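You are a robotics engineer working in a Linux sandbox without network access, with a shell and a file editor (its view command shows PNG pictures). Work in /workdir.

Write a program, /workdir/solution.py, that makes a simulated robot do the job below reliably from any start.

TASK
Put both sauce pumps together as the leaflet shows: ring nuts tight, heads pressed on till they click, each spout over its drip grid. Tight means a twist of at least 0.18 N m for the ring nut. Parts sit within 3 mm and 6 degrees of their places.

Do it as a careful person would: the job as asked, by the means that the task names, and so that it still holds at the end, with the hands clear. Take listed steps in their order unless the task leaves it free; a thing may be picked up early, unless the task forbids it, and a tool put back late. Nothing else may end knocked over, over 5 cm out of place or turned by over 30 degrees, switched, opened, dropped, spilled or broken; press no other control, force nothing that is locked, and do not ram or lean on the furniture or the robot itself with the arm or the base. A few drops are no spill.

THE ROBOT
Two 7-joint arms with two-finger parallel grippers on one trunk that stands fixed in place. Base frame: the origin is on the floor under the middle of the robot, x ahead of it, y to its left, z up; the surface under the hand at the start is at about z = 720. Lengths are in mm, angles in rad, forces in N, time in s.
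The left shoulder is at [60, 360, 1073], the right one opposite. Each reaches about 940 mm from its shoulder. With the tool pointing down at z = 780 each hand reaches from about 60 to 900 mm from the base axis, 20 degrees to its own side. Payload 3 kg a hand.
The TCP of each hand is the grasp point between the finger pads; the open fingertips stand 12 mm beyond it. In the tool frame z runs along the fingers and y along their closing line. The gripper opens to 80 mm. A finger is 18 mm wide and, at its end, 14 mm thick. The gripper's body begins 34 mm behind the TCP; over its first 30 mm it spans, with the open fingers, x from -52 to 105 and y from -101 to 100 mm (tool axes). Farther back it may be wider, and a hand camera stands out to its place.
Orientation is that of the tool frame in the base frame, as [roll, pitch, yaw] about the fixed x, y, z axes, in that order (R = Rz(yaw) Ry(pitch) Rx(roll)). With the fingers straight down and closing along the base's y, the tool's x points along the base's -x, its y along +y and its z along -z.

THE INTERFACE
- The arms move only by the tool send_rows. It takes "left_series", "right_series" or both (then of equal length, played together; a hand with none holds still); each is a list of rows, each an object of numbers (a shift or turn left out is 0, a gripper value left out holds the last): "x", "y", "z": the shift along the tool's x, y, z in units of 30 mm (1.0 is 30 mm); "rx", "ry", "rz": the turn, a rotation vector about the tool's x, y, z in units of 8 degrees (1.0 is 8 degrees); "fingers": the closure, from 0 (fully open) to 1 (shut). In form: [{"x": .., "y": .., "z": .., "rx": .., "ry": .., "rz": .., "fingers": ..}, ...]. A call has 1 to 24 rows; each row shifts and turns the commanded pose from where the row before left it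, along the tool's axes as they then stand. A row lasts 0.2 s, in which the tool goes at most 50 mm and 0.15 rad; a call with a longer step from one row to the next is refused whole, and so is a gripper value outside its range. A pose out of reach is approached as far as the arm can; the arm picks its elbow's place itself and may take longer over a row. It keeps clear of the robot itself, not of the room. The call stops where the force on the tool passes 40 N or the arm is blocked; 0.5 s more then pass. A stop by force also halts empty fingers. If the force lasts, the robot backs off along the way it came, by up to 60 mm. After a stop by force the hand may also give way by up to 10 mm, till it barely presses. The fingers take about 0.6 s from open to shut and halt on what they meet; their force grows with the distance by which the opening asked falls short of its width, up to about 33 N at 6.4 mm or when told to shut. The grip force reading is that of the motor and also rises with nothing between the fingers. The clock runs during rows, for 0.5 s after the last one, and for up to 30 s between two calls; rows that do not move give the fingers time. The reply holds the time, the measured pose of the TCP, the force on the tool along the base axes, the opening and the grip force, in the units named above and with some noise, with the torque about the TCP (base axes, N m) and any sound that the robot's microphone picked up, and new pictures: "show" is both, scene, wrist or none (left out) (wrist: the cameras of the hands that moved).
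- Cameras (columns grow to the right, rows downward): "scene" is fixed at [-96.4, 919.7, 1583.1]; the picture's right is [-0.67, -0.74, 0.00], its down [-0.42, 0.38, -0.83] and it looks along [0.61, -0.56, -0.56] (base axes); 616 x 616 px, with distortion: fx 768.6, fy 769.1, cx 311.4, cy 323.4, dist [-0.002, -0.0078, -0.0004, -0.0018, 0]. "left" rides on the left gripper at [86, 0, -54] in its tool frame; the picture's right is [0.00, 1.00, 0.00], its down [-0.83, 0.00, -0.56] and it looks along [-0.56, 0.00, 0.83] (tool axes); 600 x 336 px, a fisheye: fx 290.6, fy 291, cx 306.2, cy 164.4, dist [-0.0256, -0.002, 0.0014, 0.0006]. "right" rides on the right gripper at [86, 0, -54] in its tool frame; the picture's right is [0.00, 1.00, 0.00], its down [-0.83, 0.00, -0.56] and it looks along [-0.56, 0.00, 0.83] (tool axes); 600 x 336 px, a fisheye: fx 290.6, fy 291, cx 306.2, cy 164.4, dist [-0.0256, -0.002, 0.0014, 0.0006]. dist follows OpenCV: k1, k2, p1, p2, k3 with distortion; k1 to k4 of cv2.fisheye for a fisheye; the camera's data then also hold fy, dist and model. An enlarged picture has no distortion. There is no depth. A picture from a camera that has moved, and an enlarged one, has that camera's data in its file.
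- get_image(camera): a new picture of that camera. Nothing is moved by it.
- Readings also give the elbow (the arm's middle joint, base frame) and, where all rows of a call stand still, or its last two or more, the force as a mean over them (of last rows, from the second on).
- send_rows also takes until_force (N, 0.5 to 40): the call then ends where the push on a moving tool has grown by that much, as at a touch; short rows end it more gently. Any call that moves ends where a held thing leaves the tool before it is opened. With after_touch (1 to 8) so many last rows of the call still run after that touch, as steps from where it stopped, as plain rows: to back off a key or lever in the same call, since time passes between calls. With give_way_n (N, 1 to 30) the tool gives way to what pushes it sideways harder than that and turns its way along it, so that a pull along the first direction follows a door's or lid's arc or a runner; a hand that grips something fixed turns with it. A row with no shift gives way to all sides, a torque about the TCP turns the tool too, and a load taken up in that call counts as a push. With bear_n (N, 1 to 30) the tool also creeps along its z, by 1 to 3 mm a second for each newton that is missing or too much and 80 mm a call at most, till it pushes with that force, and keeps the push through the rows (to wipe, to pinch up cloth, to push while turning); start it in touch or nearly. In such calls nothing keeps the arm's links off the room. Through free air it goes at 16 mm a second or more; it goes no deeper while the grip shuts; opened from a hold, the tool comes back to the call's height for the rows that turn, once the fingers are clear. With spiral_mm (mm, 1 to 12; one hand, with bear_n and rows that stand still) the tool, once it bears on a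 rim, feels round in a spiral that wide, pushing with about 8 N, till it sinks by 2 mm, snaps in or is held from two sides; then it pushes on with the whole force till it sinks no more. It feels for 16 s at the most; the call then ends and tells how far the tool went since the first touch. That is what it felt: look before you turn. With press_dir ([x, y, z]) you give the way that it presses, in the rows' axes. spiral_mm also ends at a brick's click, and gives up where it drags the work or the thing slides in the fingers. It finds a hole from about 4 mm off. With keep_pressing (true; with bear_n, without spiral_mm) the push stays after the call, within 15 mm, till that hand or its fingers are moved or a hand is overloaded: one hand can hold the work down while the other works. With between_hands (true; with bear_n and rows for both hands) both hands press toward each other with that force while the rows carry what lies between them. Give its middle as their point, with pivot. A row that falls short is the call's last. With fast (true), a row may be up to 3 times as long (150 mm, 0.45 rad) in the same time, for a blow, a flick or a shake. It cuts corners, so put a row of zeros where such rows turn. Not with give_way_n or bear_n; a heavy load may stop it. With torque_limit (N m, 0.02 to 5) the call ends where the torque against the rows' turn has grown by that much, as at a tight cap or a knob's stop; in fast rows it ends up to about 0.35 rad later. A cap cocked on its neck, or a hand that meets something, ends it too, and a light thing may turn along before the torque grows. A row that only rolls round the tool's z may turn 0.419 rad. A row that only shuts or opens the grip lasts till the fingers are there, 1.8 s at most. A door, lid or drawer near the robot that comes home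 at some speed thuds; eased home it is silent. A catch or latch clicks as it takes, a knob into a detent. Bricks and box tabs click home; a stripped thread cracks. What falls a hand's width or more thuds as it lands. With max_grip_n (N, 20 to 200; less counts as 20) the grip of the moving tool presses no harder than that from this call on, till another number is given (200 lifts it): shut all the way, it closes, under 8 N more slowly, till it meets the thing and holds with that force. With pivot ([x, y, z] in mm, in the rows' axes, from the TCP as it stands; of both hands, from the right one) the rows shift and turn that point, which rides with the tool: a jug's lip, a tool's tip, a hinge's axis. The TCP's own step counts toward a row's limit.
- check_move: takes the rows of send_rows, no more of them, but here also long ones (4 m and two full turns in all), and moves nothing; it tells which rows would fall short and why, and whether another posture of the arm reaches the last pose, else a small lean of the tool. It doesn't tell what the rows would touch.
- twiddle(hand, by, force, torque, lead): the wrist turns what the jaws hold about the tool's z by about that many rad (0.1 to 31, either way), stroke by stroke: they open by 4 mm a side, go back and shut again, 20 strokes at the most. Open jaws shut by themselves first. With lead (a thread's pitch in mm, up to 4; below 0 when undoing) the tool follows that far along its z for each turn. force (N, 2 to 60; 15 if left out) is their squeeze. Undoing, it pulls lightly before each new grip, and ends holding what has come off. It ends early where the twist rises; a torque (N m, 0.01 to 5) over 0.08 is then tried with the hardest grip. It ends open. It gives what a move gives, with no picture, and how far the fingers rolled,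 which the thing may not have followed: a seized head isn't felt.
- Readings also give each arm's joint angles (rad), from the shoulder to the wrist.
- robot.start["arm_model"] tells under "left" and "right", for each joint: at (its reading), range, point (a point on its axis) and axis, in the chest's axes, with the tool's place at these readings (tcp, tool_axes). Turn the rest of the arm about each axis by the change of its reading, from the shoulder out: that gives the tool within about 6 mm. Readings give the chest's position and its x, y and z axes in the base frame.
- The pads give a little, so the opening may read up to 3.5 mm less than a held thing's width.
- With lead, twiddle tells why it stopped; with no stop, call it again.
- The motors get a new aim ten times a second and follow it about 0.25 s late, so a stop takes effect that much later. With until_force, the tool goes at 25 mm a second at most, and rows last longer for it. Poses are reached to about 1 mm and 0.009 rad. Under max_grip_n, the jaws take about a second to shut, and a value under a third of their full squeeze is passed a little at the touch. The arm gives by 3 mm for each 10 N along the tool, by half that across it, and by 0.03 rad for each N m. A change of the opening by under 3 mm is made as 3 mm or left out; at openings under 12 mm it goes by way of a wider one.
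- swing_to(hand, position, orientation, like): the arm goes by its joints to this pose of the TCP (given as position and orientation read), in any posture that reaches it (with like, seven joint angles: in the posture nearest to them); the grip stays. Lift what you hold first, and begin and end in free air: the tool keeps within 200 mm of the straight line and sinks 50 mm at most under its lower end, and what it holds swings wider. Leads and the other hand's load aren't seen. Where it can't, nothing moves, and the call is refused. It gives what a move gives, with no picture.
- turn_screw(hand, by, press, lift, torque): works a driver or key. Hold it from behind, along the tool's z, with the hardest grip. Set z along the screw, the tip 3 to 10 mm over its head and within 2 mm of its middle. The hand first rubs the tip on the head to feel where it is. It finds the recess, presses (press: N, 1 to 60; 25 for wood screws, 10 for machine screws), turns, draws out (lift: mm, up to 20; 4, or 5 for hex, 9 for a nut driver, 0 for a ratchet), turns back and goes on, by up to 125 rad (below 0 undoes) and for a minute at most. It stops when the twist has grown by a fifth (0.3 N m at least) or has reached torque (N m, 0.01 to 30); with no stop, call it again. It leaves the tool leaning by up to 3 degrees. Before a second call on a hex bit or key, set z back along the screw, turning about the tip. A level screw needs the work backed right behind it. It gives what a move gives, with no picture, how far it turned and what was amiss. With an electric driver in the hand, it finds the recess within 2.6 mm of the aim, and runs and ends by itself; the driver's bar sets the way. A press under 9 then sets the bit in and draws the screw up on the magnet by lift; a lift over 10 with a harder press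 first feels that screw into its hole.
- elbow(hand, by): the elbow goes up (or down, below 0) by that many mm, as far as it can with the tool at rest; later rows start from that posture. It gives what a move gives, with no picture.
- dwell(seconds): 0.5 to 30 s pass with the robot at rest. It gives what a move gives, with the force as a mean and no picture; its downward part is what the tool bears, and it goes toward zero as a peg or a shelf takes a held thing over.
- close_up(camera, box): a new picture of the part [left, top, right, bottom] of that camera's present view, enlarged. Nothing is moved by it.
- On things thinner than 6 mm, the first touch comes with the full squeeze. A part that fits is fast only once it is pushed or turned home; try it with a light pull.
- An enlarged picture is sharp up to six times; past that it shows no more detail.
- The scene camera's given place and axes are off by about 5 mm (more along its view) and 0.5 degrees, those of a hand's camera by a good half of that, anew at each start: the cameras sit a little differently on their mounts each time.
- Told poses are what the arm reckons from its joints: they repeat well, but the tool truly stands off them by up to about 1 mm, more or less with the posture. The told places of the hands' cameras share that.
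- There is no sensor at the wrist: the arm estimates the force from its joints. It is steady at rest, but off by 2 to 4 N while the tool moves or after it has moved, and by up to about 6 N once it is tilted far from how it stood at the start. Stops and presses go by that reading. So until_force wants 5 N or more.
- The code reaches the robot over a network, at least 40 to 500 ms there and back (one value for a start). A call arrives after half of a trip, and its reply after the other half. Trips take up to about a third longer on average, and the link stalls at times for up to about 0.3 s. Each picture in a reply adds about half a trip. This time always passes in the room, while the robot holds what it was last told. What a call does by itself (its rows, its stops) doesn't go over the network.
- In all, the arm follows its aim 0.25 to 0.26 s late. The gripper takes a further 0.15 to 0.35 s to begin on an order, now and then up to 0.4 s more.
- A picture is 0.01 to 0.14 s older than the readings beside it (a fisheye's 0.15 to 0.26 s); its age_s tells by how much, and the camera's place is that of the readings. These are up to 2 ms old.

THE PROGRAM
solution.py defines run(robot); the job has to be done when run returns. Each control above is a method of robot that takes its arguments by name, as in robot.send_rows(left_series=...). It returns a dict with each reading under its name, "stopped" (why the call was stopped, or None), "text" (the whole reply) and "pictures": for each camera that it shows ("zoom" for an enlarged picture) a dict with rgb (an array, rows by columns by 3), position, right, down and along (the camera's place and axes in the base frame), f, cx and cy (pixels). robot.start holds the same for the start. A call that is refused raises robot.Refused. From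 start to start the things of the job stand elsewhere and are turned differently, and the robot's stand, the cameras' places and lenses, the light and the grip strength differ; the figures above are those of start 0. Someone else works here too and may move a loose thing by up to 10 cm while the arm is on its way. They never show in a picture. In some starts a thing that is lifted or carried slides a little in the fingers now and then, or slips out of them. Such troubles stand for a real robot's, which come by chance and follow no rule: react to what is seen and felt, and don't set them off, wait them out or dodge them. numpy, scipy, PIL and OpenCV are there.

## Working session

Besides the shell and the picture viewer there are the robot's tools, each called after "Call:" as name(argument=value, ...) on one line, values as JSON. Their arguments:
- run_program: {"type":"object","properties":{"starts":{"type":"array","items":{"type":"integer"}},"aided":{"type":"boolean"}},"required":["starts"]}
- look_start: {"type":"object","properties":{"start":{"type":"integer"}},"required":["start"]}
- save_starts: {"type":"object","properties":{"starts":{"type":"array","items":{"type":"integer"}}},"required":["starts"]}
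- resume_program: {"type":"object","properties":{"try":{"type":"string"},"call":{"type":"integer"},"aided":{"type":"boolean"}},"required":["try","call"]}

Start 0 reads:
time: 0.0
left_position: [586.6, 283.8, 1036.6]
left_orientation: [-3.142, 0.0, 3.141]
left_contact_force: [0.1, 0.1, 0.1]
left_moment: [-0.01, 0.01, 0.0]
left_grip_width: 79.9
left_grasp_force: 0.0
left_joint angles: [0.105, -0.009, 0.038, 2.173, 0.0, 0.977, 0.143]
left_elbow: [138.9, 347.9, 1389.8]
right_position: [616.5, -226.1, 1022.8]
right_orientation: [3.141, 0.002, -3.142]
right_contact_force: [0.1, 0.0, 0.0]
right_moment: [-0.01, 0.01, 0.0]
right_grip_width: 79.9
right_grasp_force: 0.1
right_joint angles: [0.147, 0.12, 0.091, 2.046, -0.012, 0.974, 0.246]
right_elbow: [177.0, -335.2, 1376.9]
chest position: [-0.1, -0.1, 1073.0]
chest axes: [[1.0, 0.0, 0.0], [0.0, 1.0, 0.0], [0.0, 0.0, 1.0]]
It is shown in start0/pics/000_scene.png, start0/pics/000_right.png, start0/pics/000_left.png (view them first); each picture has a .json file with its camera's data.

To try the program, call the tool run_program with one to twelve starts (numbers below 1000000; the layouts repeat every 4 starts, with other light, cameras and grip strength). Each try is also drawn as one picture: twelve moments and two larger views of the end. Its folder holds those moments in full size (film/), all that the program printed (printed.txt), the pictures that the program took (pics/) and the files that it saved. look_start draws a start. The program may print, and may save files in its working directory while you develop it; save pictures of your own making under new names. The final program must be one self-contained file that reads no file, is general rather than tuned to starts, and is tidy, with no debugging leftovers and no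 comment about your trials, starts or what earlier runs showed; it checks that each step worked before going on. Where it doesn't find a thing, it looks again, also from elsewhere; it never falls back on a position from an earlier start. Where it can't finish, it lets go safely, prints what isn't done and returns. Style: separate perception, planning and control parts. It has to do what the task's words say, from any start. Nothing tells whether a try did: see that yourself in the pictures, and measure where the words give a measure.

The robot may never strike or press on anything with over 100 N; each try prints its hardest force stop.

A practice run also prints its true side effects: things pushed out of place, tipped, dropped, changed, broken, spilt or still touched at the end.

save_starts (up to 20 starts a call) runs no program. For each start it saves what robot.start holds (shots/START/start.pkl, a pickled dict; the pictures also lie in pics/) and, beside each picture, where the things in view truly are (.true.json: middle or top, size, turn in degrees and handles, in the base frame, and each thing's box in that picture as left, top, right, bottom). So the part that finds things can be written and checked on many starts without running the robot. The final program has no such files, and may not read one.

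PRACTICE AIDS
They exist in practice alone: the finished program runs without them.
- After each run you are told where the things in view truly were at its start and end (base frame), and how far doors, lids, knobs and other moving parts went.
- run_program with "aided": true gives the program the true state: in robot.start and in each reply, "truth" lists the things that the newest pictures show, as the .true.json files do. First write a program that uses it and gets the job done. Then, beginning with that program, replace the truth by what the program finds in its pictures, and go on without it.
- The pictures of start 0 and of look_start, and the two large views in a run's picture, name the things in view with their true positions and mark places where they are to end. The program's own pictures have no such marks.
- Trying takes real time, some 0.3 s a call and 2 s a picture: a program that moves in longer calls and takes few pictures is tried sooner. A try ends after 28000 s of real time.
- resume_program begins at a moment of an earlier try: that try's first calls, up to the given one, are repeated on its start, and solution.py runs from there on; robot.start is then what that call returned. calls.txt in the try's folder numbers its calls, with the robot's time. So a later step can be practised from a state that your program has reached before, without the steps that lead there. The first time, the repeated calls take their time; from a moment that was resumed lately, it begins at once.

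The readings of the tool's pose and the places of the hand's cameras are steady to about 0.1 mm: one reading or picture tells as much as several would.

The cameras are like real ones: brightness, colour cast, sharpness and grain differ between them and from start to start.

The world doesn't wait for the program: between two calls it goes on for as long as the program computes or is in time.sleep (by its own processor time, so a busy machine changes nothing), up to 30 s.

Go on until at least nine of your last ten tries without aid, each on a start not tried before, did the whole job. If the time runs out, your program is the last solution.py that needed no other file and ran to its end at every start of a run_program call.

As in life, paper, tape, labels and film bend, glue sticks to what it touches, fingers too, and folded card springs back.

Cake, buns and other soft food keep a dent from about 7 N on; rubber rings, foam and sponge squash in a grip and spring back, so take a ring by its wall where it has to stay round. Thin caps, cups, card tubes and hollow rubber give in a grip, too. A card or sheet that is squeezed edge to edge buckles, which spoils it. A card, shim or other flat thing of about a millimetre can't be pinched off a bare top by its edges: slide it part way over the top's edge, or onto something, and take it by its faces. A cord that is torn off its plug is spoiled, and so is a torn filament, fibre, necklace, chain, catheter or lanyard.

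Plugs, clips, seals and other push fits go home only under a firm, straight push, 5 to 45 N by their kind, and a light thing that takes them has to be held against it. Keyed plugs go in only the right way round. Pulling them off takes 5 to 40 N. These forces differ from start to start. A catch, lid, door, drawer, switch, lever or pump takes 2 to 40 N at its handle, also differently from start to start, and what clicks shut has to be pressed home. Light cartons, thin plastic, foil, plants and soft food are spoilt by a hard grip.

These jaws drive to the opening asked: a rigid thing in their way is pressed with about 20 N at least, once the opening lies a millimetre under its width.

```bash
cd /workdir; ls -laR . | head -50; cat start0/pics/*.json; nproc; free -g; python3 -V; pip list 2>/dev/null
```

```text
.:
total 16
drwxr-xr-x  4 agent agent 4096 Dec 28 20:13 .
drwxr-xr-x 22 root  root  4096 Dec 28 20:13 ..
drwxr-xr-x  2 agent agent 4096 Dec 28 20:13 pics
drwxr-xr-x  3 agent agent 4096 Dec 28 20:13 start0

./pics:
total 8
drwxr-xr-x 2 agent agent 4096 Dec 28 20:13 .
drwxr-xr-x 4 agent agent 4096 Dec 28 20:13 ..

./start0:
total 12
drwxr-xr-x 3 agent agent 4096 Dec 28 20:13 .
drwxr-xr-x 4 agent agent 4096 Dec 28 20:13 ..
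drwxr-xr-x 2 agent agent 4096 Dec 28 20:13 pics

./start0/pics:
total 1144
drwxr-xr-x 2 agent agent   4096 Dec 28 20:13 .
drwxr-xr-x 3 agent agent   4096 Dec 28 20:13 ..
-rw-r--r-- 1 agent agent    270 Jan  1  1970 000_left.json
-rw-r--r-- 1 agent agent 311729 Jan  1  1970 000_left.png
-rw-r--r-- 1 agent agent    266 Jan  1  1970 000_right.json
-rw-r--r-- 1 agent agent 294148 Jan  1  1970 000_right.png
-rw-r--r-- 1 agent agent    276 Jan  1  1970 000_scene.json
-rw-r--r-- 1 agent agent 536840 Jan  1  1970 000_scene.png
{"position": [500.6, 285.0, 1089.6], "right": [0.0001, 1.0, -0.0005], "down": [0.8274, 0.0002, 0.5616], "along": [0.5616, -0.0004, -0.8274], "f": 290.6, "cx": 306.2, "cy": 164.4, "fy": 291.0, "dist": [-0.0256, -0.002, 0.0014, 0.0006], "model": "fisheye", "age_s": 0.159}{"position": [529.6, -226.5, 1076.5], "right": [0.0001, 1.0, -0.0], "down": [0.8267, -0.0, 0.5626], "along": [0.5626, -0.0001, -0.8267], "f": 290.6, "cx": 306.2, "cy": 164.4, "fy": 291.0, "dist": [-0.0256, -0.002, 0.0014, 0.0006], "model": "fisheye", "age_s": 0.178}{"position": [-96.4, 919.7, 1583.1], "right": [-0.6712, -0.7413, 0.0], "down": [-0.4161, 0.3768, -0.8276], "along": [0.6135, -0.5555, -0.5614], "f": 768.6, "cx": 311.4, "cy": 323.4, "fy": 769.1, "dist": [-0.002, -0.0078, -0.0004, -0.0018, 0], "model": "radial", "age_s": 0.07}2
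               total        used        free      shared  buff/cache   available
Mem:               3           0           3           0           0           3
Swap:              0           0           0
Python 3.13.15
```

View /workdir/start0/pics/000_scene.png

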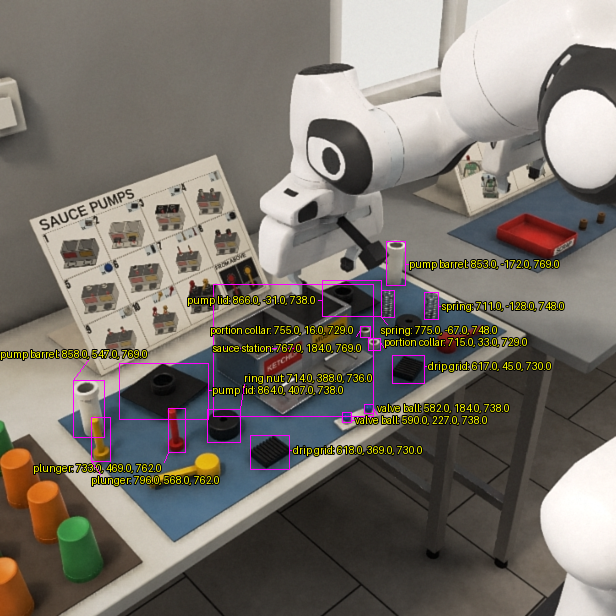

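View /workdir/start0/pics/000_right.png

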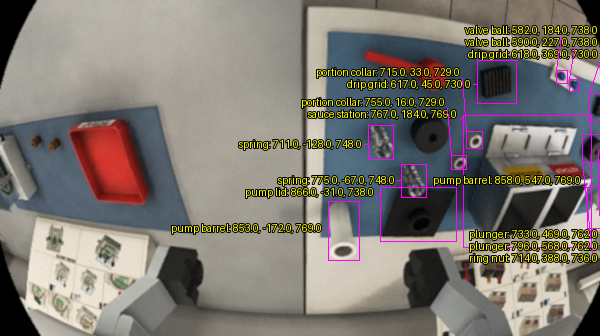

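View /workdir/start0/pics/000_left.png

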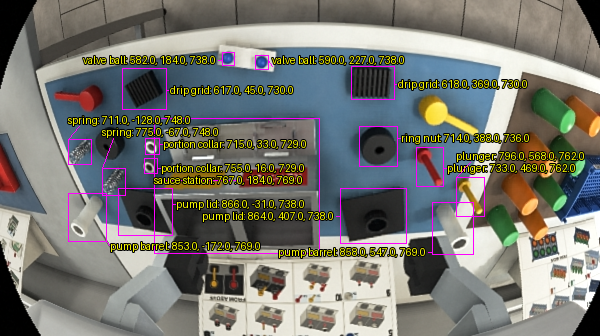

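Call:
save_starts(starts=[0,1,2,3,4,5,6,7])

```text
shots/0: start.pkl, pics/000_scene.true.json, pics/000_right.true.json, pics/000_left.true.json
shots/1: start.pkl, pics/000_scene.true.json, pics/000_right.true.json, pics/000_left.true.json
shots/2: start.pkl, pics/000_scene.true.json, pics/000_right.true.json, pics/000_left.true.json
shots/3: start.pkl, pics/000_scene.true.json, pics/000_right.true.json, pics/000_left.true.json
shots/4: start.pkl, pics/000_scene.true.json, pics/000_right.true.json, pics/000_left.true.json
shots/5: start.pkl, pics/000_scene.true.json, pics/000_right.true.json, pics/000_left.true.json
shots/6: start.pkl, pics/000_scene.true.json, pics/000_right.true.json, pics/000_left.true.json
shots/7: start.pkl, pics/000_scene.true.json, pics/000_right.true.json, pics/000_left.true.json
```

Call:
look_start(start=1)

```text
time: 0.0
left_position: [569.9, 314.3, 1057.6]
left_orientation: [-3.142, 0.0, 3.142]
left_contact_force: [-0.3, 0.3, 0.2]
left_moment: [-0.01, -0.03, -0.03]
left_grip_width: 80.0
left_grasp_force: 0.1
left_joint angles: [0.031, -0.093, 0.056, 2.213, 0.007, 1.019, 0.086]
left_elbow: [113.0, 354.0, 1394.9]
right_position: [486.0, -197.2, 1073.8]
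right_orientation: [3.142, 0.0, 3.141]
right_contact_force: [0.0, 0.0, 0.0]
right_moment: [0.01, 0.01, -0.01]
right_grip_width: 80.0
right_grasp_force: 0.0
right_joint angles: [0.19, -0.279, 0.166, 2.363, 0.052, 1.052, 0.323]
right_elbow: [49.0, -347.9, 1399.0]
chest position: [-0.0, -0.1, 1073.1]
chest axes: [[1.0, 0.0, 0.0], [0.0, 1.0, 0.0], [0.0, 0.0, 1.0]]
pictures: runs/002_start1/pics/000_scene.png, runs/002_start1/pics/000_right.png, runs/002_start1/pics/000_left.png
```

```bash
cd /workdir; ls -R shots/0; for c in scene left right; do echo $c; cat shots/0/pics/000_$c.true.json; echo; done; python3 -c "
import pickle
d=pickle.load(open('shots/0/start.pkl','rb'))
for k,v in d.items():
    if k=='pictures':
        for c,p in v.items(): print(c,{a:(b if a!='rgb' else b.shape) for a,b in p.items()})
    else: print(k,repr(v))
import numpy,scipy,cv2,PIL
print(numpy.__version__,scipy.__version__,cv2.__version__,PIL.__version__)
"; python3 -c "import matplotlib" ; python3 -c "import torch"; python3 -c "import sklearn"; which gcc g++ cc
```

```text
shots/0:
pics
start.pkl

shots/0/pics:
000_left.json
000_left.png
000_left.true.json
000_right.json
000_right.png
000_right.true.json
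000_scene.json
000_scene.png
000_scene.true.json
scene
{"time_s": 0.0, "things": [{"name": "sauce station", "centre": [767.0, 184.0, 769.0], "size": [232.0, 174.0, 92.0], "yaw": -87.0, "tilt": 0, "foot_top_z": [723.0, 815.0], "box": [213, 284, 373, 416]}, {"name": "drip grid", "centre": [618.0, 369.0, 730.0], "size": [50.0, 40.0, 15.0], "yaw": -89.0, "tilt": 0, "foot_top_z": [723.0, 738.0], "box": [250, 435, 289, 469]}, {"name": "pump lid", "centre": [864.0, 407.0, 738.0], "size": [110.0, 110.0, 31.0], "yaw": -76.0, "tilt": 0, "foot_top_z": [723.0, 754.0], "box": [119, 363, 208, 419]}, {"name": "pump barrel", "centre": [858.0, 547.0, 769.0], "size": [39.0, 39.0, 92.0], "yaw": -106.0, "tilt": 0, "foot_top_z": [723.0, 815.0], "box": [73, 380, 104, 437]}, {"name": "valve ball", "centre": [590.0, 227.0, 738.0], "size": [16.0, 16.0, 16.0], "yaw": -100.0, "tilt": 0, "foot_top_z": [730.0, 746.0], "box": [342, 412, 351, 422]}, {"name": "spring", "centre": [775.0, -67.0, 748.0], "size": [24.0, 24.0, 50.0], "yaw": -104.0, "tilt": 0, "foot_top_z": [723.0, 773.0], "box": [381, 290, 394, 317]}, {"name": "plunger", "centre": [733.0, 469.0, 762.0], "size": [25.0, 25.0, 78.0], "yaw": -91.0, "tilt": 0, "foot_top_z": [723.0, 801.0], "box": [168, 408, 185, 452]}, {"name": "portion collar", "centre": [755.0, 16.0, 729.0], "size": [22.0, 22.0, 12.0], "yaw": -83.0, "tilt": 0, "foot_top_z": [723.0, 735.0], "box": [360, 326, 370, 337]}, {"name": "drip grid", "centre": [617.0, 45.0, 730.0], "size": [50.0, 40.0, 15.0], "yaw": -71.0, "tilt": 0, "foot_top_z": [723.0, 738.0], "box": [392, 355, 424, 383]}, {"name": "pump lid", "centre": [866.0, -31.0, 738.0], "size": [110.0, 110.0, 31.0], "yaw": -95.0, "tilt": 0, "foot_top_z": [723.0, 754.0], "box": [322, 280, 381, 316]}, {"name": "pump barrel", "centre":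 [853.0, -172.0, 769.0], "size": [39.0, 39.0, 92.0], "yaw": -101.0, "tilt": 0, "foot_top_z": [723.0, 815.0], "box": [386, 241, 405, 285]}, {"name": "valve ball", "centre": [582.0, 184.0, 738.0], "size": [16.0, 16.0, 16.0], "yaw": -100.0, "tilt": 0, "foot_top_z": [730.0, 746.0], "box": [364, 404, 373, 413]}, {"name": "spring", "centre": [711.0, -128.0, 748.0], "size": [24.0, 24.0, 50.0], "yaw": -108.0, "tilt": 0, "foot_top_z": [723.0, 773.0], "box": [424, 292, 438, 319]}, {"name": "plunger", "centre": [796.0, 568.0, 762.0], "size": [25.0, 25.0, 78.0], "yaw": -99.0, "tilt": 0, "foot_top_z": [723.0, 801.0], "box": [91, 417, 110, 461]}, {"name": "portion collar", "centre": [715.0, 33.0, 729.0], "size": [22.0, 22.0, 12.0], "yaw": -85.0, "tilt": 0, "foot_top_z": [723.0, 735.0], "box": [368, 338, 380, 350]}, {"name": "ring nut", "centre": [714.0, 388.0, 736.0], "size": [52.0, 52.0, 26.0], "yaw": -116.0, "tilt": 0, "foot_top_z": [723.0, 749.0], "box": [207, 409, 240, 442]}]}
left
{"time_s": 0.0, "things": [{"name": "sauce station", "centre": [767.0, 184.0, 769.0], "size": [232.0, 174.0, 92.0], "yaw": -87.0, "tilt": 0, "foot_top_z": [723.0, 815.0], "box": [154, 118, 319, 253]}, {"name": "drip grid", "centre": [618.0, 369.0, 730.0], "size": [50.0, 40.0, 15.0], "yaw": -89.0, "tilt": 0, "foot_top_z": [723.0, 738.0], "box": [351, 66, 394, 99]}, {"name": "pump lid", "centre": [864.0, 407.0, 738.0], "size": [110.0, 110.0, 31.0], "yaw": -76.0, "tilt": 0, "foot_top_z": [723.0, 754.0], "box": [340, 188, 406, 243]}, {"name": "pump barrel", "centre": [858.0, 547.0, 769.0], "size": [39.0, 39.0, 92.0], "yaw": -106.0, "tilt": 0, "foot_top_z": [723.0, 815.0], "box": [432, 202, 473, 254]}, {"name": "valve ball", "centre": [590.0, 227.0, 738.0], "size": [16.0, 16.0, 16.0], "yaw": -100.0, "tilt":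 0, "foot_top_z": [730.0, 746.0], "box": [255, 55, 268, 69]}, {"name": "spring", "centre": [775.0, -67.0, 748.0], "size": [24.0, 24.0, 50.0], "yaw": -104.0, "tilt": 0, "foot_top_z": [723.0, 773.0], "box": [102, 168, 125, 195]}, {"name": "plunger", "centre": [733.0, 469.0, 762.0], "size": [25.0, 25.0, 78.0], "yaw": -91.0, "tilt": 0, "foot_top_z": [723.0, 801.0], "box": [416, 147, 443, 186]}, {"name": "portion collar", "centre": [755.0, 16.0, 729.0], "size": [22.0, 22.0, 12.0], "yaw": -83.0, "tilt": 0, "foot_top_z": [723.0, 735.0], "box": [144, 158, 157, 173]}, {"name": "drip grid", "centre": [617.0, 45.0, 730.0], "size": [50.0, 40.0, 15.0], "yaw": -71.0, "tilt": 0, "foot_top_z": [723.0, 738.0], "box": [122, 68, 166, 109]}, {"name": "pump lid", "centre": [866.0, -31.0, 738.0], "size": [110.0, 110.0, 31.0], "yaw": -95.0, "tilt": 0, "foot_top_z": [723.0, 754.0], "box": [118, 188, 172, 235]}, {"name": "pump barrel", "centre": [853.0, -172.0, 769.0], "size": [39.0, 39.0, 92.0], "yaw": -101.0, "tilt": 0, "foot_top_z": [723.0, 815.0], "box": [68, 193, 106, 241]}, {"name": "valve ball", "centre": [582.0, 184.0, 738.0], "size": [16.0, 16.0, 16.0], "yaw": -100.0, "tilt": 0, "foot_top_z": [730.0, 746.0], "box": [222, 52, 234, 65]}, {"name": "spring", "centre": [711.0, -128.0, 748.0], "size": [24.0, 24.0, 50.0], "yaw": -108.0, "tilt": 0, "foot_top_z": [723.0, 773.0], "box": [68, 139, 91, 164]}, {"name": "plunger", "centre": [796.0, 568.0, 762.0], "size": [25.0, 25.0, 78.0], "yaw": -99.0, "tilt": 0, "foot_top_z": [723.0, 801.0], "box": [456, 177, 484, 216]}, {"name": "portion collar", "centre": [715.0, 33.0, 729.0], "size": [22.0, 22.0, 12.0], "yaw": -85.0, "tilt": 0, "foot_top_z": [723.0, 735.0], "box": [145, 138, 159, 154]}, {"name": "ring nut", "centre": [714.0, 388.0, 736.0], "size":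 [52.0, 52.0, 26.0], "yaw": -116.0, "tilt": 0, "foot_top_z": [723.0, 749.0], "box": [359, 126, 397, 166]}]}
right
{"time_s": 0.0, "things": [{"name": "sauce station", "centre": [767.0, 184.0, 769.0], "size": [232.0, 174.0, 92.0], "yaw": -87.0, "tilt": 0, "foot_top_z": [723.0, 815.0], "box": [463, 115, 591, 247]}, {"name": "drip grid", "centre": [618.0, 369.0, 730.0], "size": [50.0, 40.0, 15.0], "yaw": -89.0, "tilt": 0, "foot_top_z": [723.0, 738.0], "box": [589, 93, 613, 121]}, {"name": "pump lid", "centre": [864.0, 407.0, 738.0], "size": [110.0, 110.0, 31.0], "yaw": -76.0, "tilt": 0, "foot_top_z": [723.0, 754.0]}, {"name": "pump barrel", "centre": [858.0, 547.0, 769.0], "size": [39.0, 39.0, 92.0], "yaw": -106.0, "tilt": 0, "foot_top_z": [723.0, 815.0], "box": [587, 187, 618, 228]}, {"name": "valve ball", "centre": [590.0, 227.0, 738.0], "size": [16.0, 16.0, 16.0], "yaw": -100.0, "tilt": 0, "foot_top_z": [730.0, 746.0], "box": [569, 79, 579, 91]}, {"name": "spring", "centre": [775.0, -67.0, 748.0], "size": [24.0, 24.0, 50.0], "yaw": -104.0, "tilt": 0, "foot_top_z": [723.0, 773.0], "box": [401, 164, 426, 197]}, {"name": "plunger", "centre": [733.0, 469.0, 762.0], "size": [25.0, 25.0, 78.0], "yaw": -91.0, "tilt": 0, "foot_top_z": [723.0, 801.0], "box": [598, 150, 621, 176]}, {"name": "portion collar", "centre": [755.0, 16.0, 729.0], "size": [22.0, 22.0, 12.0], "yaw": -83.0, "tilt": 0, "foot_top_z": [723.0, 735.0], "box": [451, 155, 466, 169]}, {"name": "drip grid", "centre": [617.0, 45.0, 730.0], "size": [50.0, 40.0, 15.0], "yaw": -71.0, "tilt": 0, "foot_top_z": [723.0, 738.0], "box": [477, 60, 516, 103]}, {"name": "pump lid", "centre": [866.0, -31.0, 738.0], "size": [110.0, 110.0, 31.0], "yaw": -95.0, "tilt": 0, "foot_top_z": [723.0, 754.0], "box": [380, 187, 456, 241]}, {"name":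 "pump barrel", "centre": [853.0, -172.0, 769.0], "size": [39.0, 39.0, 92.0], "yaw": -101.0, "tilt": 0, "foot_top_z": [723.0, 815.0], "box": [328, 201, 359, 260]}, {"name": "valve ball", "centre": [582.0, 184.0, 738.0], "size": [16.0, 16.0, 16.0], "yaw": -100.0, "tilt": 0, "foot_top_z": [730.0, 746.0], "box": [556, 70, 567, 83]}, {"name": "spring", "centre": [711.0, -128.0, 748.0], "size": [24.0, 24.0, 50.0], "yaw": -108.0, "tilt": 0, "foot_top_z": [723.0, 773.0], "box": [368, 125, 393, 159]}, {"name": "plunger", "centre": [796.0, 568.0, 762.0], "size": [25.0, 25.0, 78.0], "yaw": -99.0, "tilt": 0, "foot_top_z": [723.0, 801.0], "box": [603, 171, 625, 199]}, {"name": "portion collar", "centre": [715.0, 33.0, 729.0], "size": [22.0, 22.0, 12.0], "yaw": -85.0, "tilt": 0, "foot_top_z": [723.0, 735.0], "box": [466, 131, 482, 148]}, {"name": "ring nut", "centre": [714.0, 388.0, 736.0], "size": [52.0, 52.0, 26.0], "yaw": -116.0, "tilt": 0, "foot_top_z": [723.0, 749.0], "box": [582, 134, 602, 162]}]}
stopped None
text 'time: 0.0\nleft_position: [586.6, 283.8, 1036.6]\nleft_orientation: [-3.142, 0.0, 3.141]\nleft_contact_force: [0.1, 0.1, 0.1]\nleft_moment: [-0.01, 0.01, 0.0]\nleft_grip_width: 79.9\nleft_grasp_force: 0.0\nleft_joint angles: [0.105, -0.009, 0.038, 2.173, 0.0, 0.977, 0.143]\nleft_elbow: [138.9, 347.9, 1389.8]\nright_position: [616.5, -226.1, 1022.8]\nright_orientation: [3.141, 0.002, -3.142]\nright_contact_force: [0.1, 0.0, 0.0]\nright_moment: [-0.01, 0.01, 0.0]\nright_grip_width: 79.9\nright_grasp_force: 0.1\nright_joint angles: [0.147, 0.12, 0.091, 2.046, -0.012, 0.974, 0.246]\nright_elbow: [177.0, -335.2, 1376.9]\nchest position: [-0.1, -0.1, 1073.0]\nchest axes: [[1.0, 0.0, 0.0], [0.0, 1.0, 0.0], [0.0, 0.0, 1.0]]'
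time 0.0
left_position [586.6, 283.8, 1036.6]
left_orientation [-3.142, 0.0, 3.141]
left_contact_force [0.1, 0.1, 0.1]
left_moment [-0.01, 0.01, 0.0]
left_grip_width 79.9
left_grasp_force 0.0
left_joint angles [0.105, -0.009, 0.038, 2.173, 0.0, 0.977, 0.143]
left_elbow [138.9, 347.9, 1389.8]
right_position [616.5, -226.1, 1022.8]
right_orientation [3.141, 0.002, -3.142]
right_contact_force [0.1, 0.0, 0.0]
right_moment [-0.01, 0.01, 0.0]
right_grip_width 79.9
right_grasp_force 0.1
right_joint angles [0.147, 0.12, 0.091, 2.046, -0.012, 0.974, 0.246]
right_elbow [177.0, -335.2, 1376.9]
chest position [-0.1, -0.1, 1073.0]
chest axes [[1.0, 0.0, 0.0], [0.0, 1.0, 0.0], [0.0, 0.0, 1.0]]
scene {'position': array([ -96.4,  919.7, 1583.1]), 'right': array([-0.6712, -0.7413,  0.    ]), 'down': array([-0.4161,  0.3768, -0.8276]), 'along': array([ 0.6135, -0.5555, -0.5614]), 'f': 768.6, 'cx': 311.4, 'cy': 323.4, 'fy': 769.1, 'dist': array([-0.002 , -0.0078, -0.0004, -0.0018,  0.    ]), 'model': 'radial', 'age_s': 0.07, 'rgb': (616, 616, 3)}
right {'position': array([ 529.6, -226.5, 1076.5]), 'right': array([ 1.e-04,  1.e+00, -0.e+00]), 'down': array([ 0.8267, -0.    ,  0.5626]), 'along': array([ 5.626e-01, -1.000e-04, -8.267e-01]), 'f': 290.6, 'cx': 306.2, 'cy': 164.4, 'fy': 291.0, 'dist': array([-0.0256, -0.002 ,  0.0014,  0.0006]), 'model': 'fisheye', 'age_s': 0.178, 'rgb': (336, 600, 3)}
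left {'position': array([ 500.6,  285. , 1089.6]), 'right': array([ 1.e-04,  1.e+00, -5.e-04]), 'down': array([8.274e-01, 2.000e-04, 5.616e-01]), 'along': array([ 5.616e-01, -4.000e-04, -8.274e-01]), 'f': 290.6, 'cx': 306.2, 'cy': 164.4, 'fy': 291.0, 'dist': array([-0.0256, -0.002 ,  0.0014,  0.0006]), 'model': 'fisheye', 'age_s': 0.159, 'rgb': (336, 600, 3)}
arm_model {'left': {'at': [0.10559, -0.00908, 0.03822, 2.17346, 0.0, 0.97686, 0.14294], 'range': [[-2.86234, 2.86234], [-1.72788, 1.72788], [-2.86234, 2.86234], [0.10472, 3.03687], [-2.86234, 2.86234], [-0.57596, 3.12414], [-3.64774, 2.07694]], 'point': [[60.0, 360.0, 0.0], [60.0, 360.0, 0.0], [57.2, 360.3, 316.0], [138.8, 348.5, 316.7], [499.5, 296.3, 170.3], [499.5, 296.3, 170.3], [586.6, 283.8, 63.4]], 'axis': [[0.0, 0.0, -1.0], [0.1053, 0.9944, 0.0], [0.009, -0.001, -1.0], [0.1432, 0.9897, 0.0003], [-0.8204, 0.1185, 0.5593], [0.1432, 0.9897, 0.0003], [-0.0004, -0.0002, 1.0]], 'slides': [False, False, False, False, False, False, False], 'tcp': [586.7, 283.8, -36.6], 'tool_axes': [[-1.0, 0.0007, -0.0004], [0.0007, 1.0, 0.0002], [0.0004, 0.0002, -1.0]]}, 'right': {'at': [0.14731, 0.12113, 0.09146, 2.04605, -0.01309, 0.97372, 0.24592], 'range': [[-2.86234, 2.86234], [-1.72788, 1.72788], [-2.86234, 2.86234], [0.10472, 3.03687], [-2.86234, 2.86234], [-0.57596, 3.12414], [-3.64774, 2.07694]], 'point': [[60.0, -360.0, 0.0], [60.0, -360.0, 0.0], [97.8, -354.4, 313.7], [177.3, -335.0, 303.8], [530.8, -247.5, 156.6], [530.8, -247.5, 156.6], [616.3, -226.0, 49.7]], 'axis': [[0.0, 0.0, 1.0], [-0.1468, 0.9892, 0.0], [0.1195, 0.0177, 0.9927], [-0.2359, 0.9717, 0.011], [0.8029, 0.2013, -0.5611], [-0.2431, 0.97, 0.0002], [0.0013, 0.0006, -1.0]], 'slides': [False, False, False, False, False, False, False], 'tcp': [616.4, -226.0,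 -50.3], 'tool_axes': [[-1.0, 0.0005, -0.0013], [0.0005, 1.0, 0.0006], [0.0013, 0.0006, -1.0]]}}
2.3.5 1.16.1 4.12.0 12.3.0Traceback (most recent call last):
  File "<string>", line 1, in <module>
    import matplotlib
ModuleNotFoundError: No module named 'matplotlib'
Traceback (most recent call last):
  File "<string>", line 1, in <module>
    import torch
ModuleNotFoundError: No module named 'torch'
Traceback (most recent call last):
  File "<string>", line 1, in <module>
    import sklearn
ModuleNotFoundError: No module named 'sklearn'
which: no gcc in (/usr/local/sbin:/usr/local/bin:/usr/sbin:/usr/bin:/sbin:/bin)
which: no g++ in (/usr/local/sbin:/usr/local/bin:/usr/sbin:/usr/bin:/sbin:/bin)
which: no cc in (/usr/local/sbin:/usr/local/bin:/usr/sbin:/usr/bin:/sbin:/bin)
```

View /workdir/runs/002_start1/pics/000_scene.png

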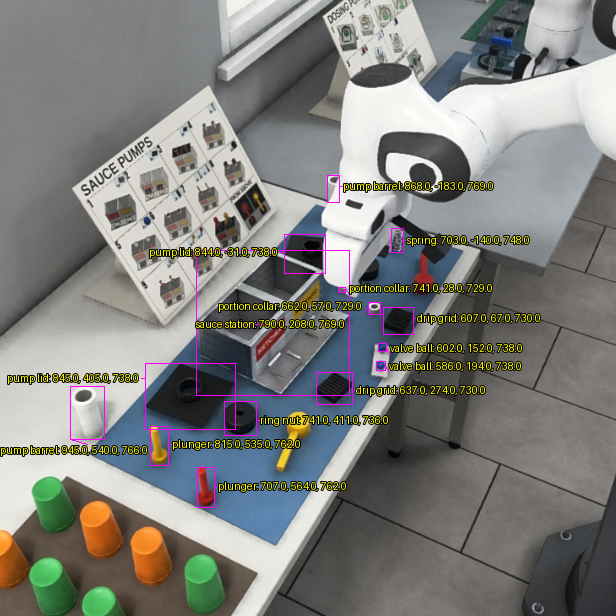

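```bash
cd /workdir; cat > solution.py <<'E'
import numpy as np, pickle
from PIL import Image
def run(robot):
    print(dir(robot))
    for i,(cam,box) in enumerate([("scene",[20,140,280,400]),("scene",[30,200,140,310]),("scene",[120,160,230,270]),("scene",[50,270,160,380]),("scene",[150,230,260,340]),
        ("scene",[200,270,400,470]),("left",[150,40,330,260]),("left",[330,50,510,260]),("left",[40,50,200,250])]):
        r=robot.close_up(camera=cam,box=box)
        p=r["pictures"]["zoom"]
        print(i,r["text"],{k:(v if k!='rgb' else v.shape) for k,v in p.items()})
    print(robot.start.keys())
E
python3 - <<'E'
import json,glob
for s in range(8):
    print('start',s)
    seen={}
    for c in ['scene','left','right']:
        for t in json.load(open(f'/workdir/shots/{s}/pics/000_{c}.true.json'))['things']:
            seen[(t['name'],tuple(t['centre']))]=t
    if s<5:
      for k in sorted(seen): 
        t=seen[k]; print('  ',t['name'],t['centre'],t['size'],t['yaw'],t['tilt'],t['foot_top_z'],{a:b for a,b in t.items() if a not in('name','centre','size','yaw','tilt','foot_top_z','box')})
E
```

```text
start 0
   drip grid [617.0, 45.0, 730.0] [50.0, 40.0, 15.0] -71.0 0 [723.0, 738.0] {}
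   drip grid [618.0, 369.0, 730.0] [50.0, 40.0, 15.0] -89.0 0 [723.0, 738.0] {}
   plunger [733.0, 469.0, 762.0] [25.0, 25.0, 78.0] -91.0 0 [723.0, 801.0] {}
   plunger [796.0, 568.0, 762.0] [25.0, 25.0, 78.0] -99.0 0 [723.0, 801.0] {}
   portion collar [715.0, 33.0, 729.0] [22.0, 22.0, 12.0] -85.0 0 [723.0, 735.0] {}
   portion collar [755.0, 16.0, 729.0] [22.0, 22.0, 12.0] -83.0 0 [723.0, 735.0] {}
   pump barrel [853.0, -172.0, 769.0] [39.0, 39.0, 92.0] -101.0 0 [723.0, 815.0] {}
   pump barrel [858.0, 547.0, 769.0] [39.0, 39.0, 92.0] -106.0 0 [723.0, 815.0] {}
   pump lid [864.0, 407.0, 738.0] [110.0, 110.0, 31.0] -76.0 0 [723.0, 754.0] {}
   pump lid [866.0, -31.0, 738.0] [110.0, 110.0, 31.0] -95.0 0 [723.0, 754.0] {}
   ring nut [714.0, 388.0, 736.0] [52.0, 52.0, 26.0] -116.0 0 [723.0, 749.0] {}
   sauce station [767.0, 184.0, 769.0] [232.0, 174.0, 92.0] -87.0 0 [723.0, 815.0] {}
   spring [711.0, -128.0, 748.0] [24.0, 24.0, 50.0] -108.0 0 [723.0, 773.0] {}
   spring [775.0, -67.0, 748.0] [24.0, 24.0, 50.0] -104.0 0 [723.0, 773.0] {}
   valve ball [582.0, 184.0, 738.0] [16.0, 16.0, 16.0] -100.0 0 [730.0, 746.0] {}
   valve ball [590.0, 227.0, 738.0] [16.0, 16.0, 16.0] -100.0 0 [730.0, 746.0] {}
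start 1
   drip grid [607.0, 67.0, 730.0] [50.0, 40.0, 15.0] -87.0 0 [723.0, 738.0] {}
   drip grid [637.0, 274.0, 730.0] [50.0, 40.0, 15.0] -101.0 0 [723.0, 738.0] {}
   plunger [707.0, 564.0, 762.0] [25.0, 25.0, 78.0] -64.0 0 [723.0, 801.0] {}
   plunger [815.0, 535.0, 762.0] [25.0, 25.0, 78.0] -101.0 0 [723.0, 801.0] {}
   portion collar [662.0, 57.0, 729.0] [22.0, 22.0, 12.0] -104.0 0 [723.0, 735.0] {}
   portion collar [741.0, 28.0, 729.0] [22.0, 22.0, 12.0] -104.0 0 [723.0, 735.0] {}
   pump barrel [868.0, -183.0, 769.0] [39.0, 39.0, 92.0] -94.0 0 [723.0, 815.0] {}
   pump barrel [945.0, 540.0, 766.0] [39.0, 39.0, 92.0] -116.0 0 [720.0, 812.0] {}
   pump lid [844.0, -31.0, 738.0] [110.0, 110.0, 31.0] -72.0 0 [723.0, 754.0] {}
   pump lid [845.0, 405.0, 738.0] [110.0, 110.0, 31.0] -87.0 0 [723.0, 754.0] {}
   ring nut [741.0, 411.0, 736.0] [52.0, 52.0, 26.0] -81.0 0 [723.0, 749.0] {}
   sauce station [790.0, 208.0, 769.0] [232.0, 174.0, 92.0] -94.0 0 [723.0, 815.0] {}
   spring [703.0, -140.0, 748.0] [24.0, 24.0, 50.0] -72.0 0 [723.0, 773.0] {}
   spring [789.0, -148.0, 748.0] [24.0, 24.0, 50.0] -104.0 0 [723.0, 773.0] {}
   valve ball [586.0, 194.0, 738.0] [16.0, 16.0, 16.0] -70.0 0 [730.0, 746.0] {}
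   valve ball [602.0, 152.0, 738.0] [16.0, 16.0, 16.0] -70.0 0 [730.0, 746.0] {}
start 2
   drip grid [598.0, 346.0, 730.0] [50.0, 40.0, 15.0] -91.0 0 [723.0, 738.0] {}
   drip grid [620.0, 86.0, 730.0] [50.0, 40.0, 15.0] -89.0 0 [723.0, 738.0] {}
   plunger [746.0, 534.0, 762.0] [25.0, 25.0, 78.0] -57.0 0 [723.0, 801.0] {}
   plunger [785.0, 425.0, 762.0] [25.0, 25.0, 78.0] -121.0 0 [723.0, 801.0] {}
   portion collar [731.0, 16.0, 729.0] [22.0, 22.0, 12.0] -74.0 0 [723.0, 735.0] {}
   portion collar [779.0, 5.0, 729.0] [22.0, 22.0, 12.0] -111.0 0 [723.0, 735.0] {}
   pump barrel [875.0, 562.0, 769.0] [39.0, 39.0, 92.0] -89.0 0 [723.0, 815.0] {}
   pump barrel [888.0, -143.0, 769.0] [39.0, 39.0, 92.0] -125.0 0 [723.0, 815.0] {}
   pump lid [879.0, -42.0, 738.0] [110.0, 110.0, 31.0] -94.0 0 [723.0, 754.0] {}
   pump lid [890.0, 416.0, 738.0] [110.0, 110.0, 31.0] -94.0 0 [723.0, 754.0] {}
   ring nut [700.0, 368.0, 736.0] [52.0, 52.0, 26.0] -88.0 0 [723.0, 749.0] {}
   sauce station [820.0, 188.0, 769.0] [232.0, 174.0, 92.0] -104.0 0 [723.0, 815.0] {}
   spring [779.0, -188.0, 748.0] [24.0, 24.0, 50.0] -98.0 0 [723.0, 773.0] {}
   spring [779.0, -140.0, 748.0] [24.0, 24.0, 50.0] -113.0 0 [723.0, 773.0] {}
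   valve ball [588.0, 192.0, 738.0] [16.0, 16.0, 16.0] -56.0 0 [730.0, 746.0] {}
   valve ball [613.0, 155.0, 738.0] [16.0, 16.0, 16.0] -56.0 0 [730.0, 746.0] {}
start 3
   drip grid [611.0, 75.0, 730.0] [50.0, 40.0, 15.0] -83.0 0 [723.0, 738.0] {}
   drip grid [641.0, 326.0, 730.0] [50.0, 40.0, 15.0] -64.0 0 [723.0, 738.0] {}
   plunger [734.0, 559.0, 762.0] [25.0, 25.0, 78.0] -104.0 0 [723.0, 801.0] {}
   plunger [802.0, 573.0, 762.0] [25.0, 25.0, 78.0] -89.0 0 [723.0, 801.0] {}
   portion collar [673.0, 108.0, 729.0] [22.0, 22.0, 12.0] -89.0 0 [723.0, 735.0] {}
   portion collar [740.0, -3.0, 729.0] [22.0, 22.0, 12.0] -105.0 0 [723.0, 735.0] {}
   pump barrel [858.0, -142.0, 769.0] [39.0, 39.0, 92.0] -61.0 0 [723.0, 815.0] {}
   pump barrel [886.0, 535.0, 769.0] [39.0, 39.0, 92.0] -103.0 0 [723.0, 815.0] {}
   pump lid [871.0, -20.0, 738.0] [110.0, 110.0, 31.0] -102.0 0 [723.0, 754.0] {}
   pump lid [881.0, 426.0, 738.0] [110.0, 110.0, 31.0] -99.0 0 [723.0, 754.0] {}
   ring nut [764.0, 422.0, 736.0] [52.0, 52.0, 26.0] -58.0 0 [723.0, 749.0] {}
   sauce station [816.0, 198.0, 769.0] [232.0, 174.0, 92.0] -96.0 0 [723.0, 815.0] {}
   spring [751.0, -177.0, 748.0] [24.0, 24.0, 50.0] -85.0 0 [723.0, 773.0] {}
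   spring [796.0, -148.0, 748.0] [24.0, 24.0, 50.0] -65.0 0 [723.0, 773.0] {}
   valve ball [617.0, 163.0, 738.0] [16.0, 16.0, 16.0] -110.0 0 [730.0, 746.0] {}
   valve ball [632.0, 204.0, 738.0] [16.0, 16.0, 16.0] -110.0 0 [730.0, 746.0] {}
start 4
   drip grid [617.0, 45.0, 730.0] [50.0, 40.0, 15.0] -71.0 0 [723.0, 738.0] {}
   drip grid [618.0, 369.0, 730.0] [50.0, 40.0, 15.0] -89.0 0 [723.0, 738.0] {}
   plunger [733.0, 469.0, 762.0] [25.0, 25.0, 78.0] -91.0 0 [723.0, 801.0] {}
   plunger [796.0, 568.0, 762.0] [25.0, 25.0, 78.0] -99.0 0 [723.0, 801.0] {}
   portion collar [715.0, 33.0, 729.0] [22.0, 22.0, 12.0] -85.0 0 [723.0, 735.0] {}
   portion collar [755.0, 16.0, 729.0] [22.0, 22.0, 12.0] -83.0 0 [723.0, 735.0] {}
   pump barrel [853.0, -172.0, 769.0] [39.0, 39.0, 92.0] -101.0 0 [723.0, 815.0] {}
   pump barrel [858.0, 547.0, 769.0] [39.0, 39.0, 92.0] -106.0 0 [723.0, 815.0] {}
   pump lid [864.0, 407.0, 738.0] [110.0, 110.0, 31.0] -76.0 0 [723.0, 754.0] {}
   pump lid [866.0, -31.0, 738.0] [110.0, 110.0, 31.0] -95.0 0 [723.0, 754.0] {}
   ring nut [714.0, 388.0, 736.0] [52.0, 52.0, 26.0] -116.0 0 [723.0, 749.0] {}
   sauce station [767.0, 184.0, 769.0] [232.0, 174.0, 92.0] -87.0 0 [723.0, 815.0] {}
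   spring [711.0, -128.0, 748.0] [24.0, 24.0, 50.0] -108.0 0 [723.0, 773.0] {}
   spring [775.0, -67.0, 748.0] [24.0, 24.0, 50.0] -104.0 0 [723.0, 773.0] {}
   valve ball [582.0, 184.0, 738.0] [16.0, 16.0, 16.0] -100.0 0 [730.0, 746.0] {}
   valve ball [590.0, 227.0, 738.0] [16.0, 16.0, 16.0] -100.0 0 [730.0, 746.0] {}
start 5
start 6
start 7
```

Call:
run_program(starts=[0], aided=true)

```text
start 0: the program ran to its end; ended at 1 s after 9 calls; force stops 0; side effects: none; picture: runs/003_start0/film.png
truly, at the start (base frame, mm): sauce station middle [767.0, 184.0, 769.0], turned -87.0 degrees; drip grid middle [618.0, 369.0, 730.0], turned -89.0 degrees; pump lid middle [864.0, 407.0, 738.0], turned -76.0 degrees; pump barrel middle [858.0, 547.0, 769.0], turned -106.0 degrees; valve ball middle [590.0, 227.0, 738.0], turned -100.0 degrees; spring middle [775.0, -67.0, 748.0], turned -104.0 degrees; plunger middle [733.0, 469.0, 762.0], turned -91.0 degrees; portion collar middle [755.0, 16.0, 729.0], turned -83.0 degrees; drip grid middle [617.0, 45.0, 730.0], turned -71.0 degrees; pump lid middle [866.0, -31.0, 738.0], turned -95.0 degrees; pump barrel middle [853.0, -172.0, 769.0], turned -101.0 degrees; valve ball middle [582.0, 184.0, 738.0], turned -100.0 degrees; spring middle [711.0, -128.0, 748.0], turned -108.0 degrees; plunger middle [796.0, 568.0, 762.0], turned -99.0 degrees; portion collar middle [715.0, 33.0, 729.0], turned -85.0 degrees; ring nut middle [714.0, 388.0, 736.0], turned -116.0 degrees
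truly, at the end (base frame, mm): sauce station middle [767.0, 184.0, 769.0], turned -87.0 degrees; drip grid middle [618.0, 369.0, 730.0], turned -89.0 degrees; pump lid middle [864.0, 407.0, 738.0], turned -76.0 degrees; pump barrel middle [858.0, 547.0, 769.0], turned -106.0 degrees; valve ball middle [590.0, 227.0, 738.0], turned -100.0 degrees; spring middle [775.0, -67.0, 748.0], turned -104.0 degrees; plunger middle [733.0, 469.0, 762.0], turned -91.0 degrees; portion collar middle [755.0, 16.0, 729.0], turned -83.0 degrees; drip grid middle [617.0, 45.0, 730.0], turned -71.0 degrees; pump lid middle [866.0, -31.0, 738.0], turned -95.0 degrees; pump barrel middle [853.0, -172.0, 769.0], turned -101.0 degrees; valve ball middle [582.0, 184.0, 738.0], turned -100.0 degrees; spring middle [711.0, -128.0, 748.0], turned -108.0 degrees; plunger middle [796.0, 568.0, 762.0], turned -99.0 degrees; portion collar middle [715.0, 33.0, 729.0], turned -85.0 degrees; ring nut middle [714.0, 388.0, 736.0], turned -116.0 degrees
.1]), 'right': array([-0.6712, -0.7413,  0.    ]), 'down': array([-0.4161,  0.3768, -0.8276]), 'along': array([ 0.6135, -0.5555, -0.5614]), 'f': 4307.2, 'cx': 1071.2, 'cy': 914.4, 'age_s': 0.111, 'rgb': (616, 616, 3)}
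3 5.60 times; it has an f, cx and cy of its own {'position': array([ -96.4,  919.7, 1583.1]), 'right': array([-0.6712, -0.7413,  0.    ]), 'down': array([-0.4161,  0.3768, -0.8276]), 'along': array([ 0.6135, -0.5555, -0.5614]), 'f': 4307.2, 'cx': 1463.0, 'cy': 298.9, 'age_s': 0.058, 'rgb': (616, 616, 3)}
4 5.60 times; it has an f, cx and cy of its own {'position': array([ -96.4,  919.7, 1583.1]), 'right': array([-0.6712, -0.7413,  0.    ]), 'down': array([-0.4161,  0.3768, -0.8276]), 'along': array([ 0.6135, -0.5555, -0.5614]), 'f': 4307.2, 'cx': 903.5, 'cy': 522.7, 'age_s': 0.092, 'rgb': (616, 616, 3)}
5 3.08 times; it has an f, cx and cy of its own {'position': array([ -96.4,  919.7, 1583.1]), 'right': array([-0.6712, -0.7413,  0.    ]), 'down': array([-0.4161,  0.3768, -0.8276]), 'along': array([ 0.6135, -0.5555, -0.5614]), 'f': 2366.2, 'cx': 342.7, 'cy': 164.3, 'age_s': 0.105, 'rgb': (616, 616, 3)}
6 2.28 times; it has an f, cx and cy of its own {'position': array([ 500.5,  285.1, 1089.6]), 'right': array([-0.e+00,  1.e+00, -5.e-04]), 'down': array([8.275e-01, 3.000e-04, 5.615e-01]), 'along': array([ 5.615e-01, -4.000e-04, -8.275e-01]), 'f': 663.0, 'cx': 487.4, 'cy': 344.2, 'age_s': 0.185, 'rgb': (600, 600, 3)}
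7 2.18 times; it has an f, cx and cy of its own {'position': array([ 500.5,  285.1, 1089.6]), 'right': array([-1.e-04,  1.e+00, -5.e-04]), 'down': array([8.276e-01, 3.000e-04, 5.614e-01]), 'along': array([ 5.614e-01, -3.000e-04, -8.276e-01]), 'f': 633.0, 'cx': -21.1, 'cy': 330.4, 'age_s': 0.175, 'rgb': (600, 600, 3)}
8 1.83 times; it has an f, cx and cy of its own {'position': array([ 500.5,  285.1, 1089.5]), 'right': array([-1.e-04,  1.e+00, -5.e-04]), 'down': array([8.276e-01, 4.000e-04, 5.614e-01]), 'along': array([ 5.614e-01, -3.000e-04, -8.276e-01]), 'f': 533.0, 'cx': 804.8, 'cy': 349.3, 'age_s': 0.176, 'rgb': (600, 600, 3)}
dict_keys(['stopped', 'text', 'time', 'left_position', 'left_orientation', 'left_contact_force', 'left_moment', 'left_grip_width', 'left_grasp_force', 'left_joint angles', 'left_elbow', 'right_position', 'right_orientation', 'right_contact_force', 'right_moment', 'right_grip_width', 'right_grasp_force', 'right_joint angles', 'right_elbow', 'chest position', 'chest axes', 'truth', 'pictures', 'arm_model'])
```

```bash
cd /workdir; ls -R runs/003_start0; cat runs/003_start0/calls.txt; head -c 1500 runs/003_start0/printed.txt
```

```text
runs/003_start0:
calls.txt
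film
film.png
pics
printed.txt
solution.py

runs/003_start0/film:
00_0s.png
01_0s.png
02_0s.png
03_0s.png
04_0s.png
05_0s.png
06_1s.png
07_1s.png
08_1s.png
09_1s.png
10_1s.png
11_1s.png

runs/003_start0/pics:
000_left.json
000_left.png
000_right.json
000_right.png
000_scene.json
000_scene.png
001_zoom.json
001_zoom.png
002_zoom.json
002_zoom.png
003_zoom.json
003_zoom.png
004_zoom.json
004_zoom.png
005_zoom.json
005_zoom.png
006_zoom.json
006_zoom.png
007_zoom.json
007_zoom.png
008_zoom.json
008_zoom.png
009_zoom.json
009_zoom.png
1 0.1 s close_up
2 0.1 s close_up
3 0.2 s close_up
4 0.3 s close_up
5 0.4 s close_up
6 0.5 s close_up
7 0.6 s close_up
8 0.7 s close_up
9 0.8 s close_up
['Refused', '__class__', '__delattr__', '__dict__', '__dir__', '__doc__', '__eq__', '__firstlineno__', '__format__', '__ge__', '__getattr__', '__getattribute__', '__getstate__', '__gt__', '__hash__', '__init__', '__init_subclass__', '__le__', '__lt__', '__module__', '__ne__', '__new__', '__reduce__', '__reduce_ex__', '__repr__', '__setattr__', '__sizeof__', '__static_attributes__', '__str__', '__subclasshook__', '__weakref__', '_answer', '_n', 'start']
0 2.37 times; it has an f, cx and cy of its own {'position': array([ -96.4,  919.7, 1583.1]), 'right': array([-0.6712, -0.7413,  0.    ]), 'down': array([-0.4161,  0.3768, -0.8276]), 'along': array([ 0.6135, -0.5555, -0.5614]), 'f': 1822.6, 'cx': 689.9, 'cy': 434.3, 'age_s': 0.054, 'rgb': (616, 616, 3)}
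1 5.61 times; it has an f, cx and cy of its own {'position': array([ -96.4,  919.7, 1583.1]), 'right': array([-0.6712, -0.7413,  0.    ]), 'down': array([-0.4161,  0.3768, -0.8276]), 'along': array([ 0.6135, -0.5555, -0.5614]), 'f': 4310.6, 'cx': 1575.7, 'cy': 690.7, 'age_s': 0.087, 'rgb': (616, 616, 3)}
2 5.60 times; it has an f, cx and cy of its own {'position': array([ -96.4,  919.7, 1583.1]), 'right': array([-0.6712, -0.7413,  0.    ]), 'down': array([-0.4161,  0.3768, -0.8276]), 'along': array([ 0.6135, -0.5555, -0.5614]), 'f': 4307.2, 'cx': 1071.2, 'cy': 914.4, 'age_s': 0.111, 'rgb': (616, 616, 3)}
3 5.60 times; it has an f, cx and cy of its own {'position': array([ -96.4,  919.7, 1583.1]), 'right': array([-0.6712, -0.7413
```

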